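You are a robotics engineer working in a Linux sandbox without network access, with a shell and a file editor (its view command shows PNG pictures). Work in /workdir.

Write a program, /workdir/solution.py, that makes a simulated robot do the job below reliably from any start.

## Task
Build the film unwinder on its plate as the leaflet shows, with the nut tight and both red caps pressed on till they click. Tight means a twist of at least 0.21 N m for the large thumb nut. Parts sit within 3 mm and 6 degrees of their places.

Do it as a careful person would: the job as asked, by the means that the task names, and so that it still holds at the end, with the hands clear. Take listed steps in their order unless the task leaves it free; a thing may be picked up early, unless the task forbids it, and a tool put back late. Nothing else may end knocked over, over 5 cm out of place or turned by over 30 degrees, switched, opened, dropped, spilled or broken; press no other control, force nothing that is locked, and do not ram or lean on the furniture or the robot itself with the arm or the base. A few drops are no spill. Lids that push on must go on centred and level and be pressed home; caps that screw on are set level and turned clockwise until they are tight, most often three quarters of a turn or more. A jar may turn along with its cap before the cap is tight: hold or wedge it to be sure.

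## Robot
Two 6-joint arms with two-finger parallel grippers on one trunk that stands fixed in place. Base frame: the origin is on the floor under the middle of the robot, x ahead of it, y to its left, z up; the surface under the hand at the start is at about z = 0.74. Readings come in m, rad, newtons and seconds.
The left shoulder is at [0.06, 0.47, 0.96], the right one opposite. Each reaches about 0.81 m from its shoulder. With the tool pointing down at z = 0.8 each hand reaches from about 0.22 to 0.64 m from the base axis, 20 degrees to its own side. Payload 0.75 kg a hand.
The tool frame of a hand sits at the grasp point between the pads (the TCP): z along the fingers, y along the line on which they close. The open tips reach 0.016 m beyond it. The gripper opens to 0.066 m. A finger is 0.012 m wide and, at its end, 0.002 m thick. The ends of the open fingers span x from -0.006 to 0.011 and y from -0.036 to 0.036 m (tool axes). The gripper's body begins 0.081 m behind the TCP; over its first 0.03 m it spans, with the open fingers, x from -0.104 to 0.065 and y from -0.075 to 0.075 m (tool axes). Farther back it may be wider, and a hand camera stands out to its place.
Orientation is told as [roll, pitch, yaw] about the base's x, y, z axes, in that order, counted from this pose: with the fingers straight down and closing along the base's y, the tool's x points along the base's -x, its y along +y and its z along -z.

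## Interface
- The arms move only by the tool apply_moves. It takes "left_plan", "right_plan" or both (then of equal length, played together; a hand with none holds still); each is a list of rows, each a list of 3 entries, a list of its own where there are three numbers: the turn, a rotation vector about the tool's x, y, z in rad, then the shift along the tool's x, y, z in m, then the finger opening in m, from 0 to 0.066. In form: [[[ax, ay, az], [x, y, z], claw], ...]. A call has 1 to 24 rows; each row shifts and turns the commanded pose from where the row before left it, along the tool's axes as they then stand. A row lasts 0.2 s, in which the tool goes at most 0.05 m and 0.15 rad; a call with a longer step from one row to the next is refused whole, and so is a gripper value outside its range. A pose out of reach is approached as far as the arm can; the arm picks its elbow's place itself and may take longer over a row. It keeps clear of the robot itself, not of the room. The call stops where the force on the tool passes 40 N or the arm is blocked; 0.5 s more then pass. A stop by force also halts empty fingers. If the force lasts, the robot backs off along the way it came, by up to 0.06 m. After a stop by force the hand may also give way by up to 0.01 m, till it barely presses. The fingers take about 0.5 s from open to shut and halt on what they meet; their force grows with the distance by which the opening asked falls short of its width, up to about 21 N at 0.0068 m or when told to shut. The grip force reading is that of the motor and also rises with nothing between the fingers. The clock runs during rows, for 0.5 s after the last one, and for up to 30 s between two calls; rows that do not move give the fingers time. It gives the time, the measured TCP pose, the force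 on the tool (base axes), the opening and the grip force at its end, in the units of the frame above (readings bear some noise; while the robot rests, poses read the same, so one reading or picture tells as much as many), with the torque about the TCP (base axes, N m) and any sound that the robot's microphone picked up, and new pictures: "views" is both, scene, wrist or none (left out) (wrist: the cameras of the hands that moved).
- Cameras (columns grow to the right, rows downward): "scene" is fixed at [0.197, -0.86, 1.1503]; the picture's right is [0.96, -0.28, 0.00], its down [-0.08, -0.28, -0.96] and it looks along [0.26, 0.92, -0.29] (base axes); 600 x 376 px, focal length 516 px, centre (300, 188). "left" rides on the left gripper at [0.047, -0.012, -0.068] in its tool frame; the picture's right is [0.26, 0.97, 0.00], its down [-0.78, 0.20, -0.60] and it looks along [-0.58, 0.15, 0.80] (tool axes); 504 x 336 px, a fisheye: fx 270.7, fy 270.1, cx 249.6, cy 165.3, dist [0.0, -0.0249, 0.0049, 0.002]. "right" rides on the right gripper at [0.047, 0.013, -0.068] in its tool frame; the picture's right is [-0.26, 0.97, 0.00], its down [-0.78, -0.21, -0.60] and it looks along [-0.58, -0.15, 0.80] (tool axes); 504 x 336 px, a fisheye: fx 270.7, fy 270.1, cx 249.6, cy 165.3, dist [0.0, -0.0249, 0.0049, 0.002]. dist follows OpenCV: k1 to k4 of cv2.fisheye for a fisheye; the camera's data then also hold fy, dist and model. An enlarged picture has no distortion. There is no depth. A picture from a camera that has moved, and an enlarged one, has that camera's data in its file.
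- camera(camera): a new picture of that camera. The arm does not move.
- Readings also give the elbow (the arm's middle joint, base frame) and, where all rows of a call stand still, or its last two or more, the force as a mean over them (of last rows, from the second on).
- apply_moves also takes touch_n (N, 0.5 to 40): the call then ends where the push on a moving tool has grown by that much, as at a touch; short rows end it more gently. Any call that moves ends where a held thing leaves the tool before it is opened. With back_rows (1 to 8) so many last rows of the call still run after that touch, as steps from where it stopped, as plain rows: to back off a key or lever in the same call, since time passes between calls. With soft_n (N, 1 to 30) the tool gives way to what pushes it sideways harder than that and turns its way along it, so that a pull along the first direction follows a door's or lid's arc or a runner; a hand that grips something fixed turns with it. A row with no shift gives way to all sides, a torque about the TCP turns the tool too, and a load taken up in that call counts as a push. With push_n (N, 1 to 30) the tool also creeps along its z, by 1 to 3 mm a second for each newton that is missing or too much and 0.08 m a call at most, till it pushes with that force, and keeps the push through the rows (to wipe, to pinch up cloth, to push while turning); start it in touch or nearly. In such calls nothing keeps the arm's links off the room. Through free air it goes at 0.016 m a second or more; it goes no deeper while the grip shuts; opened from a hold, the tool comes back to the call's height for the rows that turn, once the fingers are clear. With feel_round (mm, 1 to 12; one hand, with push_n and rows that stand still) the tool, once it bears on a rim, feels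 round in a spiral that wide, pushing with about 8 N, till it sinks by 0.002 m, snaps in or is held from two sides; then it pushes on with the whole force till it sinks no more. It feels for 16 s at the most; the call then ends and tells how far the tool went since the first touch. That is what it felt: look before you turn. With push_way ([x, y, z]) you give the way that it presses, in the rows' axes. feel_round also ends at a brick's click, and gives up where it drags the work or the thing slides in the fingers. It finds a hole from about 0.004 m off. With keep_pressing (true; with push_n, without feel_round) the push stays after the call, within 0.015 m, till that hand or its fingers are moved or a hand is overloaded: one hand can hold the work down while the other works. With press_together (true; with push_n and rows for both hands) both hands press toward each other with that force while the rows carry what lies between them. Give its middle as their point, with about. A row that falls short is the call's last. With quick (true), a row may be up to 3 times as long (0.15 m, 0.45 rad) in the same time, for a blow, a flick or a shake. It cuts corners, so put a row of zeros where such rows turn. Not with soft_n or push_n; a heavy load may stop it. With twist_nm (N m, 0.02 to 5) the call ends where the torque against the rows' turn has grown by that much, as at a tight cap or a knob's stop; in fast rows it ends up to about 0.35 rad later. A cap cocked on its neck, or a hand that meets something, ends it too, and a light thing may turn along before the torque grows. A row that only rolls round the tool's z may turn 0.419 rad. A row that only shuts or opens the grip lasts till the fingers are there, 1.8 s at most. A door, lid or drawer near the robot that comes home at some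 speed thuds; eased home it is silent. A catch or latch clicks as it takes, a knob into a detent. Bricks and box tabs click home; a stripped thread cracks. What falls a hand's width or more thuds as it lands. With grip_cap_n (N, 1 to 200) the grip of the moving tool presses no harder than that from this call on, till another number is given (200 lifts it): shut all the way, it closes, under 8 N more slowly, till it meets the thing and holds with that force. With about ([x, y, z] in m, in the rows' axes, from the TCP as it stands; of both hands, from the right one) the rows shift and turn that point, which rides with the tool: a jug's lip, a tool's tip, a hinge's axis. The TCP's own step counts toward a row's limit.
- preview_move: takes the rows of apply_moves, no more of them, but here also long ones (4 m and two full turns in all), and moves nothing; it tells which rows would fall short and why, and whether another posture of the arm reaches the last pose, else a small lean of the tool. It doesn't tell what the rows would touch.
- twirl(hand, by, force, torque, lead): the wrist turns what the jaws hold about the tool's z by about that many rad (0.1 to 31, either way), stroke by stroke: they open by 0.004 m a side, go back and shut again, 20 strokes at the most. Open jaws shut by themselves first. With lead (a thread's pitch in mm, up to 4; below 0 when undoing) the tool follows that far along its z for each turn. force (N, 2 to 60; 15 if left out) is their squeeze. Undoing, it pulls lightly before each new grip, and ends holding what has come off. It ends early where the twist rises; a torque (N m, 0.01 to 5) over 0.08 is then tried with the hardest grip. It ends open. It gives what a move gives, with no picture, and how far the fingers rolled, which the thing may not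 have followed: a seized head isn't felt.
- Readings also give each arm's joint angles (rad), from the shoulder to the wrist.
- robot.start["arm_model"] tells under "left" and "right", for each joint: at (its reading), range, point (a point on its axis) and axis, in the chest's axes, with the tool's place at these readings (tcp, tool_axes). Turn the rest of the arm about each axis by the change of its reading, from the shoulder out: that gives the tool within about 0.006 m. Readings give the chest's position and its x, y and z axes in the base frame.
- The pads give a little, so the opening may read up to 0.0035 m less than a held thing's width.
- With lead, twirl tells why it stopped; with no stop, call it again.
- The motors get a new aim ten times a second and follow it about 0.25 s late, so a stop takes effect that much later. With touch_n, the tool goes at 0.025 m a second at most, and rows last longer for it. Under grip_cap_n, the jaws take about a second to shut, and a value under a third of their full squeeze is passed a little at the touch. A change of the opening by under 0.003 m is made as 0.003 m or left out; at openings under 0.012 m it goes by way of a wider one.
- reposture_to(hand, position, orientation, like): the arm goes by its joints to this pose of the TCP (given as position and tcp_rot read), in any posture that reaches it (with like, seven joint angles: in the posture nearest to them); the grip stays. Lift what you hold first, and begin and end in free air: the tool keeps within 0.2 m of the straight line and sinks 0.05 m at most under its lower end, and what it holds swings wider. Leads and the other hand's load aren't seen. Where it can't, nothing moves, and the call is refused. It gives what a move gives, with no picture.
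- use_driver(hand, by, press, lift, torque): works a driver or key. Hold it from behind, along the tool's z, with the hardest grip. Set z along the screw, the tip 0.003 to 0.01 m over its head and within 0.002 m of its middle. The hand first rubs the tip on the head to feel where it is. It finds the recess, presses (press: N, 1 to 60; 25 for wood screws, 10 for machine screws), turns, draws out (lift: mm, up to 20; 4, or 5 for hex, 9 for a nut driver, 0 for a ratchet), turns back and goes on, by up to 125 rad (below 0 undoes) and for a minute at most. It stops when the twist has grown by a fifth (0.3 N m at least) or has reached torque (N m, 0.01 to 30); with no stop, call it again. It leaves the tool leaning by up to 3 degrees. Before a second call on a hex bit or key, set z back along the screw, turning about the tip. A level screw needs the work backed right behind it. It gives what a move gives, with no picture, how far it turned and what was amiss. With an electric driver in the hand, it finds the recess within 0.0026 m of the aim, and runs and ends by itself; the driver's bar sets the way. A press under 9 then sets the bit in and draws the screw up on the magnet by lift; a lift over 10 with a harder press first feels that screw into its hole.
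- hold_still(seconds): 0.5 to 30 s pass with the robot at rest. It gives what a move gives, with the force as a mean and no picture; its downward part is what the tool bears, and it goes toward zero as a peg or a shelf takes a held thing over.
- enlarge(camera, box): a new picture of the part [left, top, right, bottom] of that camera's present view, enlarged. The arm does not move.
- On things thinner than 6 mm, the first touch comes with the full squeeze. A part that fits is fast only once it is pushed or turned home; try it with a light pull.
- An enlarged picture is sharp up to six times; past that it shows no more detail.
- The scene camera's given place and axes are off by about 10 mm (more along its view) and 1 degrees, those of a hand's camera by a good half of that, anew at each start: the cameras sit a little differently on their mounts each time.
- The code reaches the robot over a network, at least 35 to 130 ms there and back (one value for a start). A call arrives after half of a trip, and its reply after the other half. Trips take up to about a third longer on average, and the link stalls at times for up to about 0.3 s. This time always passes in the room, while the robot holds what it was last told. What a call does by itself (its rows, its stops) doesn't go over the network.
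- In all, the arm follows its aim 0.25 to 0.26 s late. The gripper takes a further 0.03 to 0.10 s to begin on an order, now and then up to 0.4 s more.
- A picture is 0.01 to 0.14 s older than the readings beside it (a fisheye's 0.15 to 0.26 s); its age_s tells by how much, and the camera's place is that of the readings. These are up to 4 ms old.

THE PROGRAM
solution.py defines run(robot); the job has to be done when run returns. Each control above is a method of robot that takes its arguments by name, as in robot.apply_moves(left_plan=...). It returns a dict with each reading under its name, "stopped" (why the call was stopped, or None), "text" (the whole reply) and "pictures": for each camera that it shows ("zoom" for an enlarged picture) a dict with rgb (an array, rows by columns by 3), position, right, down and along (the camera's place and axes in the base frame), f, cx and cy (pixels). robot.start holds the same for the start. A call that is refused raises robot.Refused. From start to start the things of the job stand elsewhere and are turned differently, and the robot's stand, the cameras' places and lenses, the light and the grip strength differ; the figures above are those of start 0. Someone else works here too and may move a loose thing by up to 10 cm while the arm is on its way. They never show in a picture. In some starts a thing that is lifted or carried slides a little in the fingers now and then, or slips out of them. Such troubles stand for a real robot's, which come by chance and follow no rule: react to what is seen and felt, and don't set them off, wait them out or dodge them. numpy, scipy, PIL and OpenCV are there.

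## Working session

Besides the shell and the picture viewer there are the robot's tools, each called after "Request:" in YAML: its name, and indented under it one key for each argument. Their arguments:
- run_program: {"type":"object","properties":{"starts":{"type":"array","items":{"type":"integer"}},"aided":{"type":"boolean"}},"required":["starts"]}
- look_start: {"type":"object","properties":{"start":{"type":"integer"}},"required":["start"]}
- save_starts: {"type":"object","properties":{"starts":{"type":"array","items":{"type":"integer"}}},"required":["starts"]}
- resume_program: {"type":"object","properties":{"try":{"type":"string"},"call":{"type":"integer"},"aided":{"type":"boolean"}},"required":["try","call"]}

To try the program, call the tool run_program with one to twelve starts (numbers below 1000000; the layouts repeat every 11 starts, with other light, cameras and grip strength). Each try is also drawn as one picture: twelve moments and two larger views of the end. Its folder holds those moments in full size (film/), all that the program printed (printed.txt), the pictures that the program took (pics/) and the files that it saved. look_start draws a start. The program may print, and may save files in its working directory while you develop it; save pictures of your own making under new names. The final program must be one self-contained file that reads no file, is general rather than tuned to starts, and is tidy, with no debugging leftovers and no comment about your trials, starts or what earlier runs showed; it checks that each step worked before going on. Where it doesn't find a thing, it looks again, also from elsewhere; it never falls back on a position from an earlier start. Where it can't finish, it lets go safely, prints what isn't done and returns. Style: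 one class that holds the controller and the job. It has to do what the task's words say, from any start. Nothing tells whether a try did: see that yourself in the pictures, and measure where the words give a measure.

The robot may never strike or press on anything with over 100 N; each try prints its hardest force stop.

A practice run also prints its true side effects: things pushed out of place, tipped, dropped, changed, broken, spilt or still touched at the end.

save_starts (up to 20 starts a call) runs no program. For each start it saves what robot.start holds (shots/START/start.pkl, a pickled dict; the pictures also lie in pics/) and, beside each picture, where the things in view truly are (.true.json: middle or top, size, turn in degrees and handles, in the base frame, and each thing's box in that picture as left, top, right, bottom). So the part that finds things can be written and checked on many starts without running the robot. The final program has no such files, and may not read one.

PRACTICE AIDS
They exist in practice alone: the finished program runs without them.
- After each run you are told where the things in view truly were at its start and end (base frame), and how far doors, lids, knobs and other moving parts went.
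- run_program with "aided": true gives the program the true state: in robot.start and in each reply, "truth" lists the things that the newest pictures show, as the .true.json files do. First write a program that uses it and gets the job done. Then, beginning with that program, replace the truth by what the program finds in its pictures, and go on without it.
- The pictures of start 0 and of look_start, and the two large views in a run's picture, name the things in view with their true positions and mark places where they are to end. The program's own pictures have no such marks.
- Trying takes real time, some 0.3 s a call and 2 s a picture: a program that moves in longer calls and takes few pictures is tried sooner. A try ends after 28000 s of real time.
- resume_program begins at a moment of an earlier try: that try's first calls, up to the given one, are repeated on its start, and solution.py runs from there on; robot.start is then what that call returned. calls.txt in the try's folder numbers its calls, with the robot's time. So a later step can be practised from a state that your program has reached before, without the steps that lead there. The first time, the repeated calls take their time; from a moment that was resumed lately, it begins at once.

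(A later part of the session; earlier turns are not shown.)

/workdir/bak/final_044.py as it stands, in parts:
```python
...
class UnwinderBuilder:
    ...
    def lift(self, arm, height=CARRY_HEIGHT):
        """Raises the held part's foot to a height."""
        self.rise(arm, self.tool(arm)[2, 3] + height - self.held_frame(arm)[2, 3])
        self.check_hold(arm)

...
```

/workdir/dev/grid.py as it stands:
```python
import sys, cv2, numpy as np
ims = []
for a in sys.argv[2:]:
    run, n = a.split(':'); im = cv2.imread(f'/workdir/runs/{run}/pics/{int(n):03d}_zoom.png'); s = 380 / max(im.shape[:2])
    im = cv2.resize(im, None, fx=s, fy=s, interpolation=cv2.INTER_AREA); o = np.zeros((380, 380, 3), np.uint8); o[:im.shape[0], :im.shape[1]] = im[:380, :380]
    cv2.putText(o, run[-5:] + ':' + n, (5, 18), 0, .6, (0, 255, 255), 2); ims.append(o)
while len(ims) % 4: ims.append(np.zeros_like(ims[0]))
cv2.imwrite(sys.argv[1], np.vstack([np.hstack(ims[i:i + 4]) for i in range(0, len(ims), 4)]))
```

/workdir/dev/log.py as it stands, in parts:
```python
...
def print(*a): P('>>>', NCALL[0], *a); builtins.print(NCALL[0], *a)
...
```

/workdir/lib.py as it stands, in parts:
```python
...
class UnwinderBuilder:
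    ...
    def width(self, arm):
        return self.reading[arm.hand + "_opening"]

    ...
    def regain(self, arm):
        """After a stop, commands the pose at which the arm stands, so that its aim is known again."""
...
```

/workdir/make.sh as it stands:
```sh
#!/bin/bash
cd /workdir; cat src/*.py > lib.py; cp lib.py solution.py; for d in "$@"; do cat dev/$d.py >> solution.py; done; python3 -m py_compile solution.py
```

```bash
cd /workdir; cat > solution.py <<'E'
def run(robot):
    s = robot.start
    print({k: s[k] for k in s if k.startswith('right_') and 'joint' not in k and 'elbow' not in k or k in ('stopped', 'clock', 'heard')})
    if s['clock'] > 700:
        r = robot.apply_moves(left_plan=[[[0, 0, 0], [0, 0.04, -0.01], 0.066]] * 5, views='both')
        print([(t['name'], t.get('middle')) for t in r['truth'] if 'nut' in str(t.get('name'))] if isinstance(r.get('truth'), list) else str(r.get('truth'))[:600])
E
tail -2 runs/045_start95004/calls.txt; grep -n "start_nut" -B16 -A4 runs/046_start95006/log.txt | cut -c1-170 | tail -22
```

```text
748 831.1 s apply_moves
749 834.7 s apply_moves
371-      c 303 ask [ 0.1  0.3 -2.5] got [-0.2 -0.  -3.4] at [-0.5 34.2 66.6] F [-5.1 -3.9  2.1] lead [ 0.   8.5 -3.9  7.4 -5.8 -5.7] w 28.9
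372-      c 304 ask [ 0.2  0.4 -2.5] got [ 0.1  0.  -3.5] at [-0.3 34.2 63.1] F [-0.9 -1.7  6. ] lead [  0.8   5.2  -0.3  10.4 -10.2  -7.6] w 28.6
373-      c 305 ask [ 0.2  0.4 -1.8] got [ 0.1  0.1 -0.1] at [-0.2 34.3 63. ] F [-8.  -8.1  6.8] lead [  0.7   8.2   0.1  12.9 -13.7 -11.4] w 28.6
374-      c 306 ask [ 0.1  0.3 -1.8] got [-0. -0. -0.] at [-0.2 34.3 63. ] F [-8.6 -7.8  8.3] lead [  0.7  10.5   2.3  15.1 -19.6 -14.1] w 28.6
375-[298-307 t=292] lower False [ 0.2  0.7 -3.5  2.6 -3.8  2.6]
376-[298-307 t=292] work_down True ('thumb nut', array([-0.2, 34.3, 63. ]))
377-[290-307 t=292] thread_on  
378-      c 308 ask [0.1 0.4 0.7] got [0.1 0.6 0.1] at [-0.1 34.9 63.1] F [ 7.5  4.2 -1.4] lead [  3.  -41.6   4.8  -0.4 -14.4   7.7] w 28.6
379-      c 309 ask [ 0.   0.1 -1.5] got [-0.1 -0.  -0. ] at [-0.1 34.8 63.1] F [5.9 3.6 0.5] lead [  4.1 -39.6   5.4  -2.7 -17.8  11. ] w 28.6
380-      c 310 ask [ 0.1  0.1 -1.4] got [0. 0. 0.] at [-0.1 34.8 63.1] F [7.3 3.7 0.9] lead [  5.6 -38.    6.5  -6.6 -21.9  16.8] w 28.4
381-      c 311 ask [ 0.1  0.1 -1.3] got [ 0.1  0.2 -0.1] at [ 0.  35.1 63. ] F [4.8 3.6 1.6] lead [  5.9 -35.1   3.4  -7.5 -19.5  15.2] w 28.4
382-      c 312 ask [-0.  -0.1 -1.1] got [ 0.2  0.1 -0.1] at [ 0.2 35.2 62.9] F [2.6 1.8 2.2] lead [  2.7 -33.3   2.4   5.5 -18.6  -3.5] w 28.4
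383-      c 313 ask [-0.1 -0.1 -0.9] got [-0.1  0.   0.1] at [ 0.1 35.3 63. ] F [ 2.   1.3 -0.1] lead [  1.7 -33.    4.4   8.8 -21.9  -2.2] w 28.4
384-      c 314 ask [-0.1 -0.2 -1.5] got [-0.  -0.1 -0. ] at [ 0.1 35.2 63. ] F [-13.9 -13.5   2.7] lead [  3.    8.8 -12.1   3.9  -8.5   5.4] w 28.4
385-      c 315 ask [-0.1 -0.1 -0.8] got [-0.  -0.  -0.3] at [ 0.1 35.1 62.7] F [-19.6 -17.7   4.8] lead [  4.3  11.1 -15.7  -1.7  -4.7  11.7] w 28.4
386-      c 316 ask [-0.1 -0.1 -0.3] got [-0.1 -0.1  0. ] at [ 0.1 35.1 62.7] F [-15.7 -16.    3.2] lead [  2.1  12.9 -20.3   6.3  -0.8  -7.1] w 28.4
387:[307-316 t=299] start_nut  
388-[316-317 t=301] let_go  
389-      g 318 r to [532.3 -74.5 864.1] miss [ 0.3 -0.3  1.2 -4.5 -1.1 -2.7] lead [ -0.7 -37.2 -11.7   8.6   6.7  -8.9] q3 1.06 F [-0.8 -0.7 -7. ] edges [-37.7   9.5]
390-    fit 320 thumb nut share 0.94 n 68 moved [-0.4 -0.  -0.1 -3.2 12.3 -0. ] tilt [12.3  3.2]
391-[318-320 t=303] inspect True ('thumb nut', array([-0.4, 35. , 63.4]))
```

Request:
resume_program:
  try: "045_start95006"
  call: 315

```text
start 95006: the program ran to its end; ended at 298 s after 0 calls; force stops 1, the hardest at 40 N; side effects: uw nut is still touched; picture: runs/047_start95006/film.png
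truly, at the start (base frame, m): brake washer middle [0.648, -0.139, 0.744], turned 5.0 degrees; roll hub middle [0.372, -0.259, 0.756], turned -97.0 degrees; guard film roll middle [0.306, 0.059, 0.755], turned 111.0 degrees; clamp disc middle [0.41, -0.114, 0.747], turned -60.0 degrees; black guide roller middle [0.505, -0.245, 0.762], turned -79.0 degrees; white guide roller middle [0.272, -0.209, 0.762], turned -142.0 degrees; large thumb nut middle [0.469, 0.017, 0.747], turned -141.0 degrees; red end cap middle [0.421, 0.08, 0.747], turned 132.0 degrees; red end cap middle [0.319, -0.09, 0.747], turned -132.0 degrees; yellow lead middle [0.376, 0.179, 0.743]; red tape gun middle [0.459, -0.421, 0.769], turned 10.0 degrees; yellow plug middle [0.501, 0.157, 0.746], turned 90.0 degrees; yellow plug middle [0.501, 0.201, 0.746], turned 90.0 degrees; blue lead middle [0.376, 0.267, 0.743]; blue plug middle [0.501, 0.245, 0.746], turned 90.0 degrees; blue plug middle [0.501, 0.289, 0.746], turned 90.0 degrees
truly, at the end (base frame, m): roll hub middle [0.53, -0.07, 0.772], turned -12.0 degrees; guard film roll middle [0.529, -0.07, 0.774], turned 77.0 degrees; clamp disc middle [0.53, -0.07, 0.796], turned -60.0 degrees; black guide roller middle [0.505, -0.245, 0.762], turned -79.0 degrees; white guide roller middle [0.272, -0.209, 0.762], turned -142.0 degrees; large thumb nut middle [0.53, -0.07, 0.818], turned -142.0 degrees; red end cap middle [0.421, 0.08, 0.747], turned 132.0 degrees; red end cap middle [0.319, -0.09, 0.747], turned -132.0 degrees; yellow plug middle [0.501, 0.157, 0.746], turned 90.0 degrees; red lead middle [0.376, 0.355, 0.743]; yellow plug middle [0.501, 0.201, 0.746], turned 90.0 degrees; blue lead middle [0.376, 0.267, 0.743]; yellow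 lead middle [0.376, 0.179, 0.743]; unwinder leaflet middle [0.82, -0.19, 0.873], turned -100.0 degrees; blue plug middle [0.501, 0.245, 0.746], turned 90.0 degrees; red tape gun middle [0.459, -0.421, 0.769], turned 10.0 degrees
truly, parts that move: brown carton left bottom flap turns from 90 (shut) to 0 (open) degrees: 0 at the start, 0 to 0 on the way, 0 at the end; brown carton left wall turns from 90 (shut) to 0 (open) degrees: 2 at the start, 2 to 2 on the way, 2 at the end; brown carton left top flap turns from 90 (shut) to 0 (open) degrees: 0 at the start, 0 to 0 on the way, 0 at the end
{'stopped': 'stopped in row 1 (right hand): the force on the tool passed its limit at 40 N (the readings are from after the stop); the commanded pose is now the measured one', 'clock': 297.8, 'right_position': [0.5278, -0.0743, 0.8322], 'right_tcp_rot': [0.058, -0.372, 0.298], 'right_wrist_force': [5.8, 5.4, 6.4], 'right_moment': [-0.26, 0.12, -0.1], 'right_opening': 0.0284, 'right_grip_force': 28.8}
```

Request:
resume_program:
  try: "045_start95004"
  call: 749
  aided: true

```text
start 95004: the program ran to its end; ended at 836 s after 1 calls; force stops 0; side effects: none; picture: runs/048_start95004/film.png
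truly, at the start (base frame, m): brake washer middle [0.44, -0.259, 0.744], turned -57.0 degrees; roll hub middle [0.333, -0.249, 0.756], turned 10.0 degrees; guard film roll middle [0.315, 0.035, 0.755], turned -89.0 degrees; clamp disc middle [0.279, -0.119, 0.747], turned -4.0 degrees; black guide roller middle [0.578, -0.254, 0.762], turned -31.0 degrees; white guide roller middle [0.52, 0.03, 0.762], turned -19.0 degrees; large thumb nut middle [0.614, -0.179, 0.747], turned 96.0 degrees; red end cap middle [0.603, 0.061, 0.747], turned -168.0 degrees; red end cap middle [0.597, -0.089, 0.747], turned 30.0 degrees; red tape gun middle [0.409, -0.421, 0.769], turned 10.0 degrees; yellow lead middle [0.326, 0.179, 0.743]; yellow plug middle [0.451, 0.157, 0.746], turned 90.0 degrees; yellow plug middle [0.451, 0.201, 0.746], turned 90.0 degrees; blue lead middle [0.326, 0.267, 0.743]; brown carton left top flap middle [0.43, -0.585, 0.748], turned to 0.0 degrees (shut 90.0, open 0.0); brown carton left wall middle [0.355, -0.585, 0.748], turned to 2.0 degrees (shut 90.0, open 0.0)
truly, at the end (base frame, m): roll hub middle [0.48, -0.07, 0.772], turned 19.0 degrees; guard film roll middle [0.48, -0.07, 0.774], turned -113.0 degrees; clamp disc middle [0.481, -0.07, 0.796], turned -22.0 degrees; black guide roller middle [0.447, -0.167, 0.77], turned -22.0 degrees; white guide roller middle [0.514, -0.167, 0.77], turned -73.0 degrees; large thumb nut middle [0.48, -0.07, 0.81], turned -148.0 degrees; red end cap middle [0.447, -0.167, 0.801], turned 131.0 degrees; red end cap middle [0.513, -0.167, 0.801], turned -6.0 degrees; red tape gun middle [0.409, -0.421, 0.769], turned 10.0 degrees; brown carton left bottom flap middle [0.28, -0.585, 0.748], turned to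 0.0 degrees (shut 90.0, open 0.0); white plug middle [0.451, 0.421, 0.746], turned 90.0 degrees; brown carton left wall middle [0.355, -0.585, 0.748], turned to 2.0 degrees (shut 90.0, open 0.0); red lead middle [0.326, 0.355, 0.743]; brown carton front bottom flap middle [0.276, -0.615, 0.742], turned to 0.0 degrees (shut 90.0, open 0.0); brown carton middle [0.355, -0.615, 0.742], turned -90.0 degrees; brown carton left top flap middle [0.43, -0.585, 0.748], turned to 0.0 degrees (shut 90.0, open 0.0)
truly, parts that move: brown carton left top flap turns from 90 (shut) to 0 (open) degrees: 0 at the start, 0 to 0 on the way, 0 at the end; brown carton left wall turns from 90 (shut) to 0 (open) degrees: 2 at the start, 2 to 2 on the way, 2 at the end; brown carton left bottom flap turns from 90 (shut) to 0 (open) degrees: 0 at the start, 0 to 0 on the way, 0 at the end; brown carton front bottom flap turns from 90 (shut) to 0 (open) degrees: 0 at the start, 0 to 0 on the way, 0 at the end
{'stopped': None, 'clock': 834.7, 'right_position': [0.2697, -0.3542, 1.0038], 'right_tcp_rot': [0.0, -0.04, 0.391], 'right_wrist_force': [-0.7, 0.2, -0.5], 'right_moment': [-0.01, -0.14, 0.04], 'right_opening': 0.032, 'right_grip_force': 0.0}
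[('large thumb nut', None)]
```

```bash
cd /workdir; cp bak/final_044.py solution.py; p() { ls runs/045_start$1/pics | grep zoom.png | sort -n | sed 's/_zoom.png//' | tr '\n' ' '; echo; }; p 95002 | cut -c50-130; p 95009 | cut -c100-180; p 95011 | cut -c100-180
```

```text
49 052 056 063 067 073 077 080 084 090 095 112 114 150 154 159 177 179 203 207 21
 182 186 207 210 213 215 218 221 224 227 230 234 238 243 258 260 291 296 300 315 
 184 188 206 208 211 213 217 219 222 226 229 232 237 241 262 264 297 301 305 320 
```

```bash
cd /workdir; cat dev/undo.py; grep "wring" runs/046_start95006/log.txt runs/043_start84005/log.txt | cut -c1-150; R=045_start95009; S=045_start95011; T=045_start95002; python3 dev/grid.py v/a.png $T:63 $T:90 $R:186 $R:207 $R:238 $S:188 $S:206 $S:237
```

```text
def build(self):
    nut = self.parts[4]
    stroke = best_stroke(self.costs(nut, self.seat(nut, NUT_SEAT), nut.post))
    arm, grip, pad = self.arms[stroke.way[0]], grip_pose(NUT, stroke.way[1], 0), (0, 0, TIP_Z)
    self.approach(arm, nut, grip, stroke.last)
    place = self.seat(nut, nut.frame[2, 3] - self.plate[2, 3])
    for rep in range(2):
        self.grip(arm, nut, grip, stroke.last)
        hs = np.arange(stroke.last, stroke.last + 1.3, 0.05); tw = []
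        for a, z in zip(hs, hs[1:]):
            self.swing(arm, place, grip, a, z); tw.append((round(self.twist(arm) * 100), round(-self.reading[arm.hand + '_moment'][2] * 100)))
        print('undo twist', [t[0] for t in tw]); print('Mz', [t[1] for t in tw])
        self.let_go(arm); self.swing(arm, place, grip, hs[-1], stroke.last)
        self.settle(arm, turned_to(place, stroke.last) @ grip, pad, 1.5 * MM, 3 * MM, 4 * MM, 4)
    self.withdraw(arm)
UnwinderBuilder.build = build
runs/046_start95006/log.txt:[452-467 t=573] wring -0.45000000000000107 [-9, -7, -10, 1, -12, -1, 1, -2, 2, 1, -2, -5, -2, 2]
runs/046_start95006/log.txt:[473-486 t=595] wring -0.15000000000000124 [2, -4, -7, -2, 3, 9, 3, 23, 19, 19, 12, 18, 36, 41]
runs/043_start84005/log.txt:[738-748 t=886] wring -1.3322676295501878e-15 [7, 7, 4, -9, -9, -10, 4, -6, -5, -4]
runs/043_start84005/log.txt:[755-765 t=905] wring -1.3322676295501878e-15 [4, -6, -5, -4, -10, -2, -5, 8, -11, -4, 0, 2, 8, -3]
runs/043_start84005/log.txt:[772-782 t=925] wring -1.3322676295501878e-15 [0, 2, 8, -3, 2, -6, 3, -3, 1, 0, 1, 6, 23, 33]
runs/043_start84005/log.txt:[789-793 t=938] wring 0.8999999999999981 [2, -6, 3, -3, 1, 0, 1, 6, 23, 33, 16, -2, 28, 35]
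```

View /workdir/v/a.png

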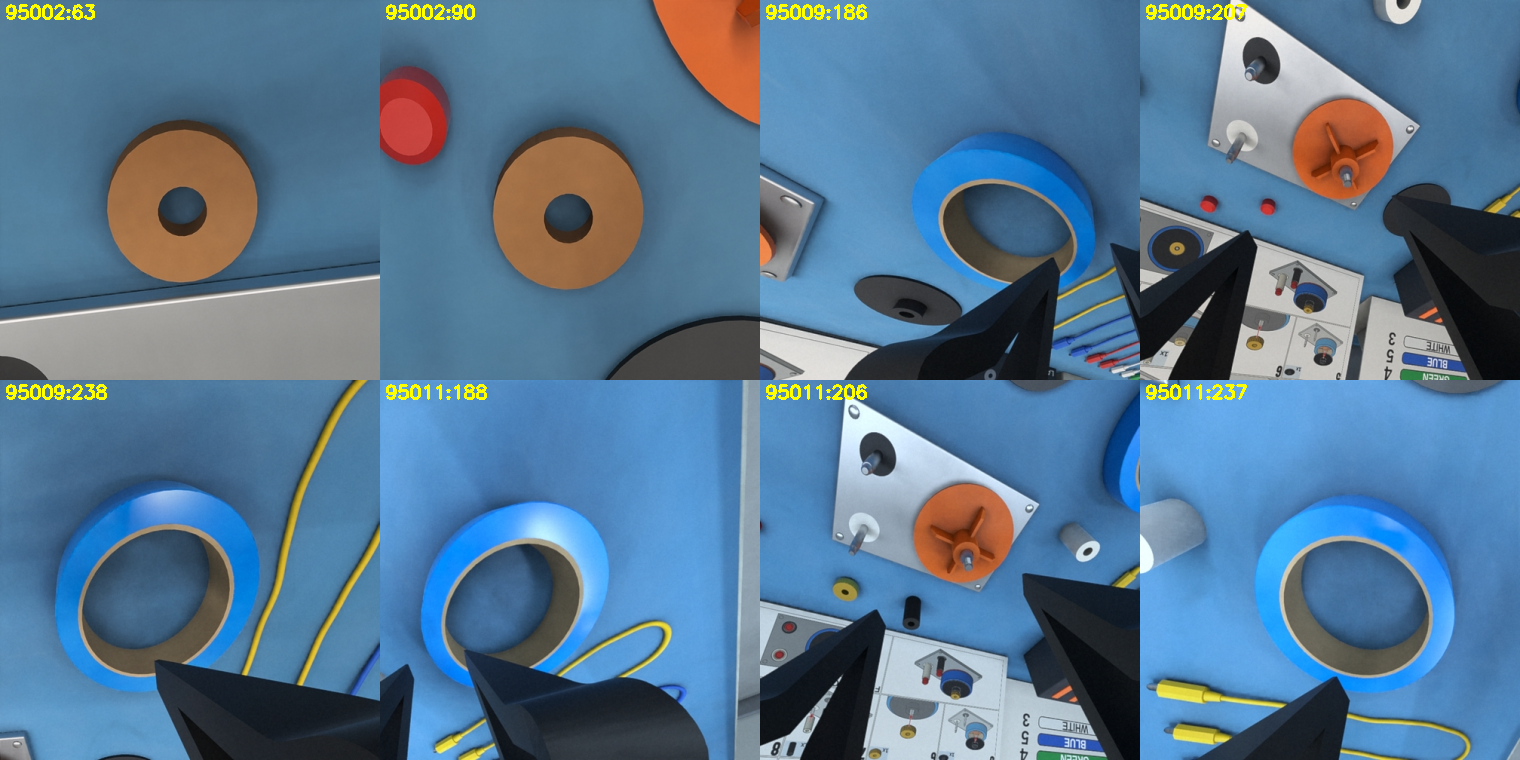

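```bash
cd /workdir; ./make.sh log; tail -1 runs/045_start95011/calls.txt; tail -1 runs/045_start95012/calls.txt
```

```text
715 835.7 s apply_moves
683 777.9 s apply_moves
```

Request:
run_program:
  starts: [95011,95012]

```text
start 95011: the program ran to its end; ended at 778 s after 670 calls; force stops 0; side effects: none; picture: runs/049_start95011/film.png
truly, at the start (base frame, m): brake washer middle [0.214, -0.134, 0.744], turned -169.0 degrees; roll hub middle [0.311, -0.288, 0.756], turned -145.0 degrees; guard film roll middle [0.315, 0.017, 0.755], turned -127.0 degrees; clamp disc middle [0.318, -0.136, 0.747], turned -34.0 degrees; black guide roller middle [0.594, -0.138, 0.762], turned 55.0 degrees; white guide roller middle [0.431, -0.008, 0.762], turned -2.0 degrees; large thumb nut middle [0.601, -0.224, 0.747], turned -117.0 degrees; red end cap middle [0.556, -0.323, 0.747], turned -91.0 degrees; red end cap middle [0.595, -0.346, 0.747], turned 45.0 degrees; yellow lead middle [0.326, 0.129, 0.743]; yellow plug middle [0.451, 0.107, 0.746], turned 90.0 degrees; yellow plug middle [0.451, 0.151, 0.746], turned 90.0 degrees; blue plug middle [0.451, 0.195, 0.746], turned 90.0 degrees; blue lead middle [0.326, 0.217, 0.743]; blue plug middle [0.451, 0.239, 0.746], turned 90.0 degrees; red plug middle [0.451, 0.283, 0.746], turned 90.0 degrees
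truly, at the end (base frame, m): brake washer middle [0.48, -0.119, 0.752], turned -56.0 degrees; roll hub middle [0.48, -0.12, 0.772], turned -137.0 degrees; guard film roll middle [0.481, -0.119, 0.774], turned -156.0 degrees; clamp disc middle [0.48, -0.119, 0.796], turned -43.0 degrees; black guide roller middle [0.448, -0.217, 0.77], turned 11.0 degrees; white guide roller middle [0.513, -0.217, 0.77], turned -27.0 degrees; large thumb nut middle [0.48, -0.12, 0.81], turned -104.0 degrees; red end cap middle [0.447, -0.217, 0.801], turned -32.0 degrees; red end cap middle [0.513, -0.217, 0.801], turned 92.0 degrees; red lead middle [0.326, 0.305, 0.743]; blue lead middle [0.326, 0.217, 0.743]; red tape gun middle [0.409, -0.471, 0.769], turned 10.0 degrees; white plug middle [0.451, 0.371, 0.746], turned 90.0 degrees; red plug middle [0.451, 0.327, 0.746], turned 90.0 degrees; red plug middle [0.451, 0.283, 0.746], turned 90.0 degrees; blue plug middle [0.451, 0.239, 0.746], turned 90.0 degrees
667 The film unwinder is built.

start 95012: the program ran to its end; ended at 791 s after 702 calls; force stops 0; side effects: none; picture: runs/049_start95012/film.png
truly, at the start (base frame, m): brake washer middle [0.537, 0.033, 0.744], turned -77.0 degrees; roll hub middle [0.281, -0.255, 0.756], turned 80.0 degrees; guard film roll middle [0.323, 0.079, 0.755], turned -94.0 degrees; clamp disc middle [0.278, -0.118, 0.747], turned -156.0 degrees; black guide roller middle [0.321, -0.008, 0.762], turned 78.0 degrees; white guide roller middle [0.484, -0.299, 0.762], turned 29.0 degrees; large thumb nut middle [0.583, -0.062, 0.747], turned -56.0 degrees; red end cap middle [0.394, -0.083, 0.747], turned 139.0 degrees; red end cap middle [0.409, -0.269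, 0.747], turned -51.0 degrees; yellow lead middle [0.326, 0.179, 0.743]; red tape gun middle [0.409, -0.421, 0.769], turned 10.0 degrees; yellow plug middle [0.451, 0.157, 0.746], turned 90.0 degrees; blue lead middle [0.326, 0.267, 0.743]; yellow plug middle [0.451, 0.201, 0.746], turned 90.0 degrees; blue plug middle [0.451, 0.245, 0.746], turned 90.0 degrees; blue plug middle [0.451, 0.289, 0.746], turned 90.0 degrees
truly, at the end (base frame, m): brake washer middle [0.48, -0.07, 0.752], turned -88.0 degrees; roll hub middle [0.479, -0.07, 0.772], turned 75.0 degrees; guard film roll middle [0.48, -0.069, 0.774], turned -106.0 degrees; clamp disc middle [0.479, -0.07, 0.796], turned 174.0 degrees; black guide roller middle [0.447, -0.167, 0.77], turned 49.0 degrees; white guide roller middle [0.513, -0.166, 0.77], turned 73.0 degrees; large thumb nut middle [0.48, -0.07, 0.81], turned -40.0 degrees; red end cap middle [0.513, -0.167, 0.801], turned 156.0 degrees; red end cap middle [0.447, -0.167, 0.801], turned -43.0 degrees; red lead middle [0.326, 0.355, 0.743]; blue lead middle [0.326, 0.267, 0.743]; red tape gun middle [0.409, -0.421, 0.769], turned 10.0 degrees; yellow lead middle [0.326, 0.179, 0.743]; red plug middle [0.451, 0.333, 0.746], turned 90.0 degrees; red plug middle [0.451, 0.377, 0.746], turned 90.0 degrees; blue plug middle [0.451, 0.289, 0.746], turned 90.0 degrees
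truly, parts that move: brown carton left bottom flap turns from 90 (shut) to 0 (open) degrees: 0 at the start, 0 to 0 on the way, 0 at the end; brown carton left wall turns from 90 (shut) to 0 (open) degrees: 2 at the start, 2 to 2 on the way, 2 at the end; brown carton left top flap turns from 90 (shut) to 0 (open) degrees: 0 at the start, 0 to 0 on the way, 0 at the end; brown carton front top flap turns from 90 (shut) to 0 (open) degrees: 0 at the start, 0 to 0 on the way, 0 at the end
699 The film unwinder is built.
```

```bash
cd /workdir; grep "wring" runs/049_start95011/log.txt runs/049_start95012/log.txt | cut -c14-150; python3 - <<'E'
s = open('dev/undo.py').read()
if 'astray' not in s:
    s = s.replace("    nut = self.parts[4]\n", "    nut = self.parts[4]\n    for a in self.arms.values(): a.astray = True; a.opening = self.width(a); self.regain(a); a.parked = True\n")
    open('dev/undo.py', 'w').write(s)
E
./make.sh log undo; (cd runs; ls 049_start95011/at*.pkl | sort -V | tail -1) | tee dev/resume.txt
```

```text
t95011/log.txt:[415-439 t=558] wring -1.2000000000000006 [3, 1, 2, 6, 3, 3, 5, 0, 1, 1, 2, 4, 4, 3]
t95011/log.txt:[447-460 t=586] wring 0.4499999999999984 [3, 4, 3, 1, -1, 3, -4, 23, 31, 17, 19, 20, 37, 41]
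t95012/log.txt:[444-464 t=571] wring -0.7500000000000009 [3, 7, 2, 2, 4, 2, 2, 1, 0, 4, 1, 0, -2, 1]
t95012/log.txt:[472-480 t=592] wring 1.0499999999999978 [0, 4, 1, 0, -2, 1, -1, 2, 0, -1, 2, 0, 0, 42]
049_start95011/at667.pkl
```

Request:
resume_program:
  try: "045_start95011"
  call: 715

```text
start 95011: the program ran to its end; ended at 910 s after 78 calls; force stops 0; side effects: none; picture: runs/050_start95011/film.png
truly, at the start (base frame, m): brake washer middle [0.214, -0.134, 0.744], turned -169.0 degrees; roll hub middle [0.311, -0.288, 0.756], turned -145.0 degrees; guard film roll middle [0.315, 0.017, 0.755], turned -127.0 degrees; clamp disc middle [0.318, -0.136, 0.747], turned -34.0 degrees; black guide roller middle [0.594, -0.138, 0.762], turned 55.0 degrees; white guide roller middle [0.431, -0.008, 0.762], turned -2.0 degrees; large thumb nut middle [0.601, -0.224, 0.747], turned -117.0 degrees; red end cap middle [0.556, -0.323, 0.747], turned -91.0 degrees; red end cap middle [0.595, -0.346, 0.747], turned 45.0 degrees; yellow lead middle [0.326, 0.129, 0.743]; yellow plug middle [0.451, 0.107, 0.746], turned 90.0 degrees; yellow plug middle [0.451, 0.151, 0.746], turned 90.0 degrees; blue plug middle [0.451, 0.195, 0.746], turned 90.0 degrees; blue lead middle [0.326, 0.217, 0.743]; blue plug middle [0.451, 0.239, 0.746], turned 90.0 degrees; red plug middle [0.451, 0.283, 0.746], turned 90.0 degrees
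truly, at the end (base frame, m): brake washer middle [0.48, -0.12, 0.752], turned -45.0 degrees; roll hub middle [0.481, -0.12, 0.772], turned -136.0 degrees; guard film roll middle [0.481, -0.119, 0.774], turned -152.0 degrees; clamp disc middle [0.48, -0.119, 0.796], turned -42.0 degrees; black guide roller middle [0.447, -0.216, 0.77], turned 106.0 degrees; white guide roller middle [0.513, -0.216, 0.77], turned -28.0 degrees; large thumb nut middle [0.48, -0.12, 0.811], turned 53.0 degrees; red end cap middle [0.513, -0.217, 0.801], turned -17.0 degrees; red end cap middle [0.447, -0.217, 0.801], turned 105.0 degrees; yellow plug middle [0.451, 0.107, 0.746], turned 90.0 degrees; unwinder leaflet middle [0.755, -0.144, 0.873], turned -88.0 degrees; red lead middle [0.326, 0.305, 0.743]; yellow plug middle [0.451, 0.151, 0.746], turned 90.0 degrees; blue lead middle [0.326, 0.217, 0.743]; yellow lead middle [0.326, 0.129, 0.743]; white plug middle [0.451, 0.371, 0.746], turned 90.0 degrees
713 undo twist [-27, -19, -18, -13, -33, -32, -36, -33, -30, -30, -27, -17, -26, -20, -16, -17, -18, -19, -16, -8, -6, -12, -10, -5, -6]
713 Mz [26, 21, 18, 14, 34, 34, 34, 34, 30, 30, 26, 18, 27, 20, 17, 19, 17, 19, 16, 8, 8, 12, 12, 6, 7]
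742 undo twist [-12, -5, -4, -9, -9, -9, -7, -6, -4, -9, -1, -1, -8, -3, -5, -7, -11, -1, -6, -6, -9, 2, -5, -2, -7]
742 Mz [13, 8, 2, 10, 9, 9, 9, 7, 5, 9, 3, 3, 8, 3, 5, 9, 12, 3, 7, 7, 9, 0, 7, 3, 7]
```

```bash
cd /workdir; (cd runs; ls 049_start95012/at*.pkl | sort -V | tail -1) | tee dev/resume.txt; grep -B9 "\[472-480" runs/049_start95012/log.txt | grep swing | cut -c1-150 | tail -4
```

```text
049_start95012/at699.pkl
[476-477 t=589] swing  ('h 1.50', array([-0.1, 35.9, 58.7]), array([ 9.2, 10.1, -2.2]), 'tw 0.02 Mz 0.07 w 28.6')
[477-478 t=590] swing  ('h 1.35', array([ 0.2, 36.2, 58.4]), array([10.8, 10.9, -2.7]), 'tw -0.00 Mz 0.04 w 28.6')
[478-479 t=591] swing  ('h 1.20', array([ 0.6, 36.5, 58.4]), array([10. , 11.1, -2.6]), 'tw 0.00 Mz 0.05 w 28.4')
[479-480 t=592] swing  ('h 1.05', array([ 0.8, 36.3, 58.5]), array([10.4, 11. , -5.4]), 'tw 0.42 Mz 0.46 w 28.4')
```

Request:
resume_program:
  try: "045_start95012"
  call: 683

```text
start 95012: the program ran to its end; ended at 854 s after 80 calls; force stops 0; side effects: none; picture: runs/051_start95012/film.png
truly, at the start (base frame, m): brake washer middle [0.537, 0.033, 0.744], turned -77.0 degrees; roll hub middle [0.281, -0.255, 0.756], turned 80.0 degrees; guard film roll middle [0.323, 0.079, 0.755], turned -94.0 degrees; clamp disc middle [0.278, -0.118, 0.747], turned -156.0 degrees; black guide roller middle [0.321, -0.008, 0.762], turned 78.0 degrees; white guide roller middle [0.484, -0.299, 0.762], turned 29.0 degrees; large thumb nut middle [0.583, -0.062, 0.747], turned -56.0 degrees; red end cap middle [0.394, -0.083, 0.747], turned 139.0 degrees; red end cap middle [0.409, -0.269, 0.747], turned -51.0 degrees; yellow lead middle [0.326, 0.179, 0.743]; red tape gun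 middle [0.409, -0.421, 0.769], turned 10.0 degrees; yellow plug middle [0.451, 0.157, 0.746], turned 90.0 degrees; blue lead middle [0.326, 0.267, 0.743]; yellow plug middle [0.451, 0.201, 0.746], turned 90.0 degrees; blue plug middle [0.451, 0.245, 0.746], turned 90.0 degrees; blue plug middle [0.451, 0.289, 0.746], turned 90.0 degrees
truly, at the end (base frame, m): brake washer middle [0.481, -0.07, 0.752], turned -86.0 degrees; roll hub middle [0.48, -0.07, 0.772], turned 75.0 degrees; guard film roll middle [0.48, -0.07, 0.774], turned -120.0 degrees; clamp disc middle [0.479, -0.07, 0.796], turned 172.0 degrees; black guide roller middle [0.447, -0.167, 0.77], turned 50.0 degrees; white guide roller middle [0.513, -0.167, 0.77], turned 73.0 degrees; large thumb nut middle [0.48, -0.07, 0.811], turned 110.0 degrees; red end cap middle [0.513, -0.167, 0.801], turned 149.0 degrees; red end cap middle [0.447, -0.167, 0.801], turned -44.0 degrees; yellow plug middle [0.451, 0.157, 0.746], turned 90.0 degrees; red lead middle [0.326, 0.355, 0.743]; unwinder leaflet middle [0.756, -0.092, 0.873], turned -97.0 degrees; blue lead middle [0.326, 0.267, 0.743]; yellow plug middle [0.451, 0.201, 0.746], turned 90.0 degrees; yellow lead middle [0.326, 0.179, 0.743]; red plug middle [0.451, 0.333, 0.746], turned 90.0 degrees
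truly, parts that move: brown carton left bottom flap turns from 90 (shut) to 0 (open) degrees: 0 at the start, 0 to 0 on the way, 0 at the end; brown carton left wall turns from 90 (shut) to 0 (open) degrees: 2 at the start, 2 to 2 on the way, 2 at the end; brown carton left top flap turns from 90 (shut) to 0 (open) degrees: 0 at the start, 0 to 0 on the way, 0 at the end
745 undo twist [-37, -33, -27, -27, -15, -13, -17, -5, -10, -14, -16, -13, -5, -11, -3, -6, -9, -2, 2, -7, -4, 0, 0, -3, -6]
745 Mz [34, 39, 20, 26, 20, 20, 16, 12, 15, 12, 14, 8, 11, 10, 9, 9, 7, 7, 2, 3, 6, 3, 2, 5, 10]
775 undo twist [-1, -9, -5, -4, -9, -4, -9, -1, -9, 2, -11, -1, -6, 0, -5, -5, -7, -10, -5, -3, -1, -5, 1, -5, 0]
775 Mz [7, 7, 8, 5, 8, 10, 9, 7, 9, 3, 11, 5, 6, 6, 6, 9, 7, 10, 4, 9, 0, 5, 4, 5, 5]
```

```bash
cd /workdir; rm -f dev/resume.txt; ./make.sh; cmp solution.py bak/final_044.py && cmp solution.py runs/045_start95001/solution.py && echo "final file restored"; awk 'length>120' solution.py | wc -l; grep -c "open(\|pickle\|truth" solution.py
```

```text
final file restored
0
0
```

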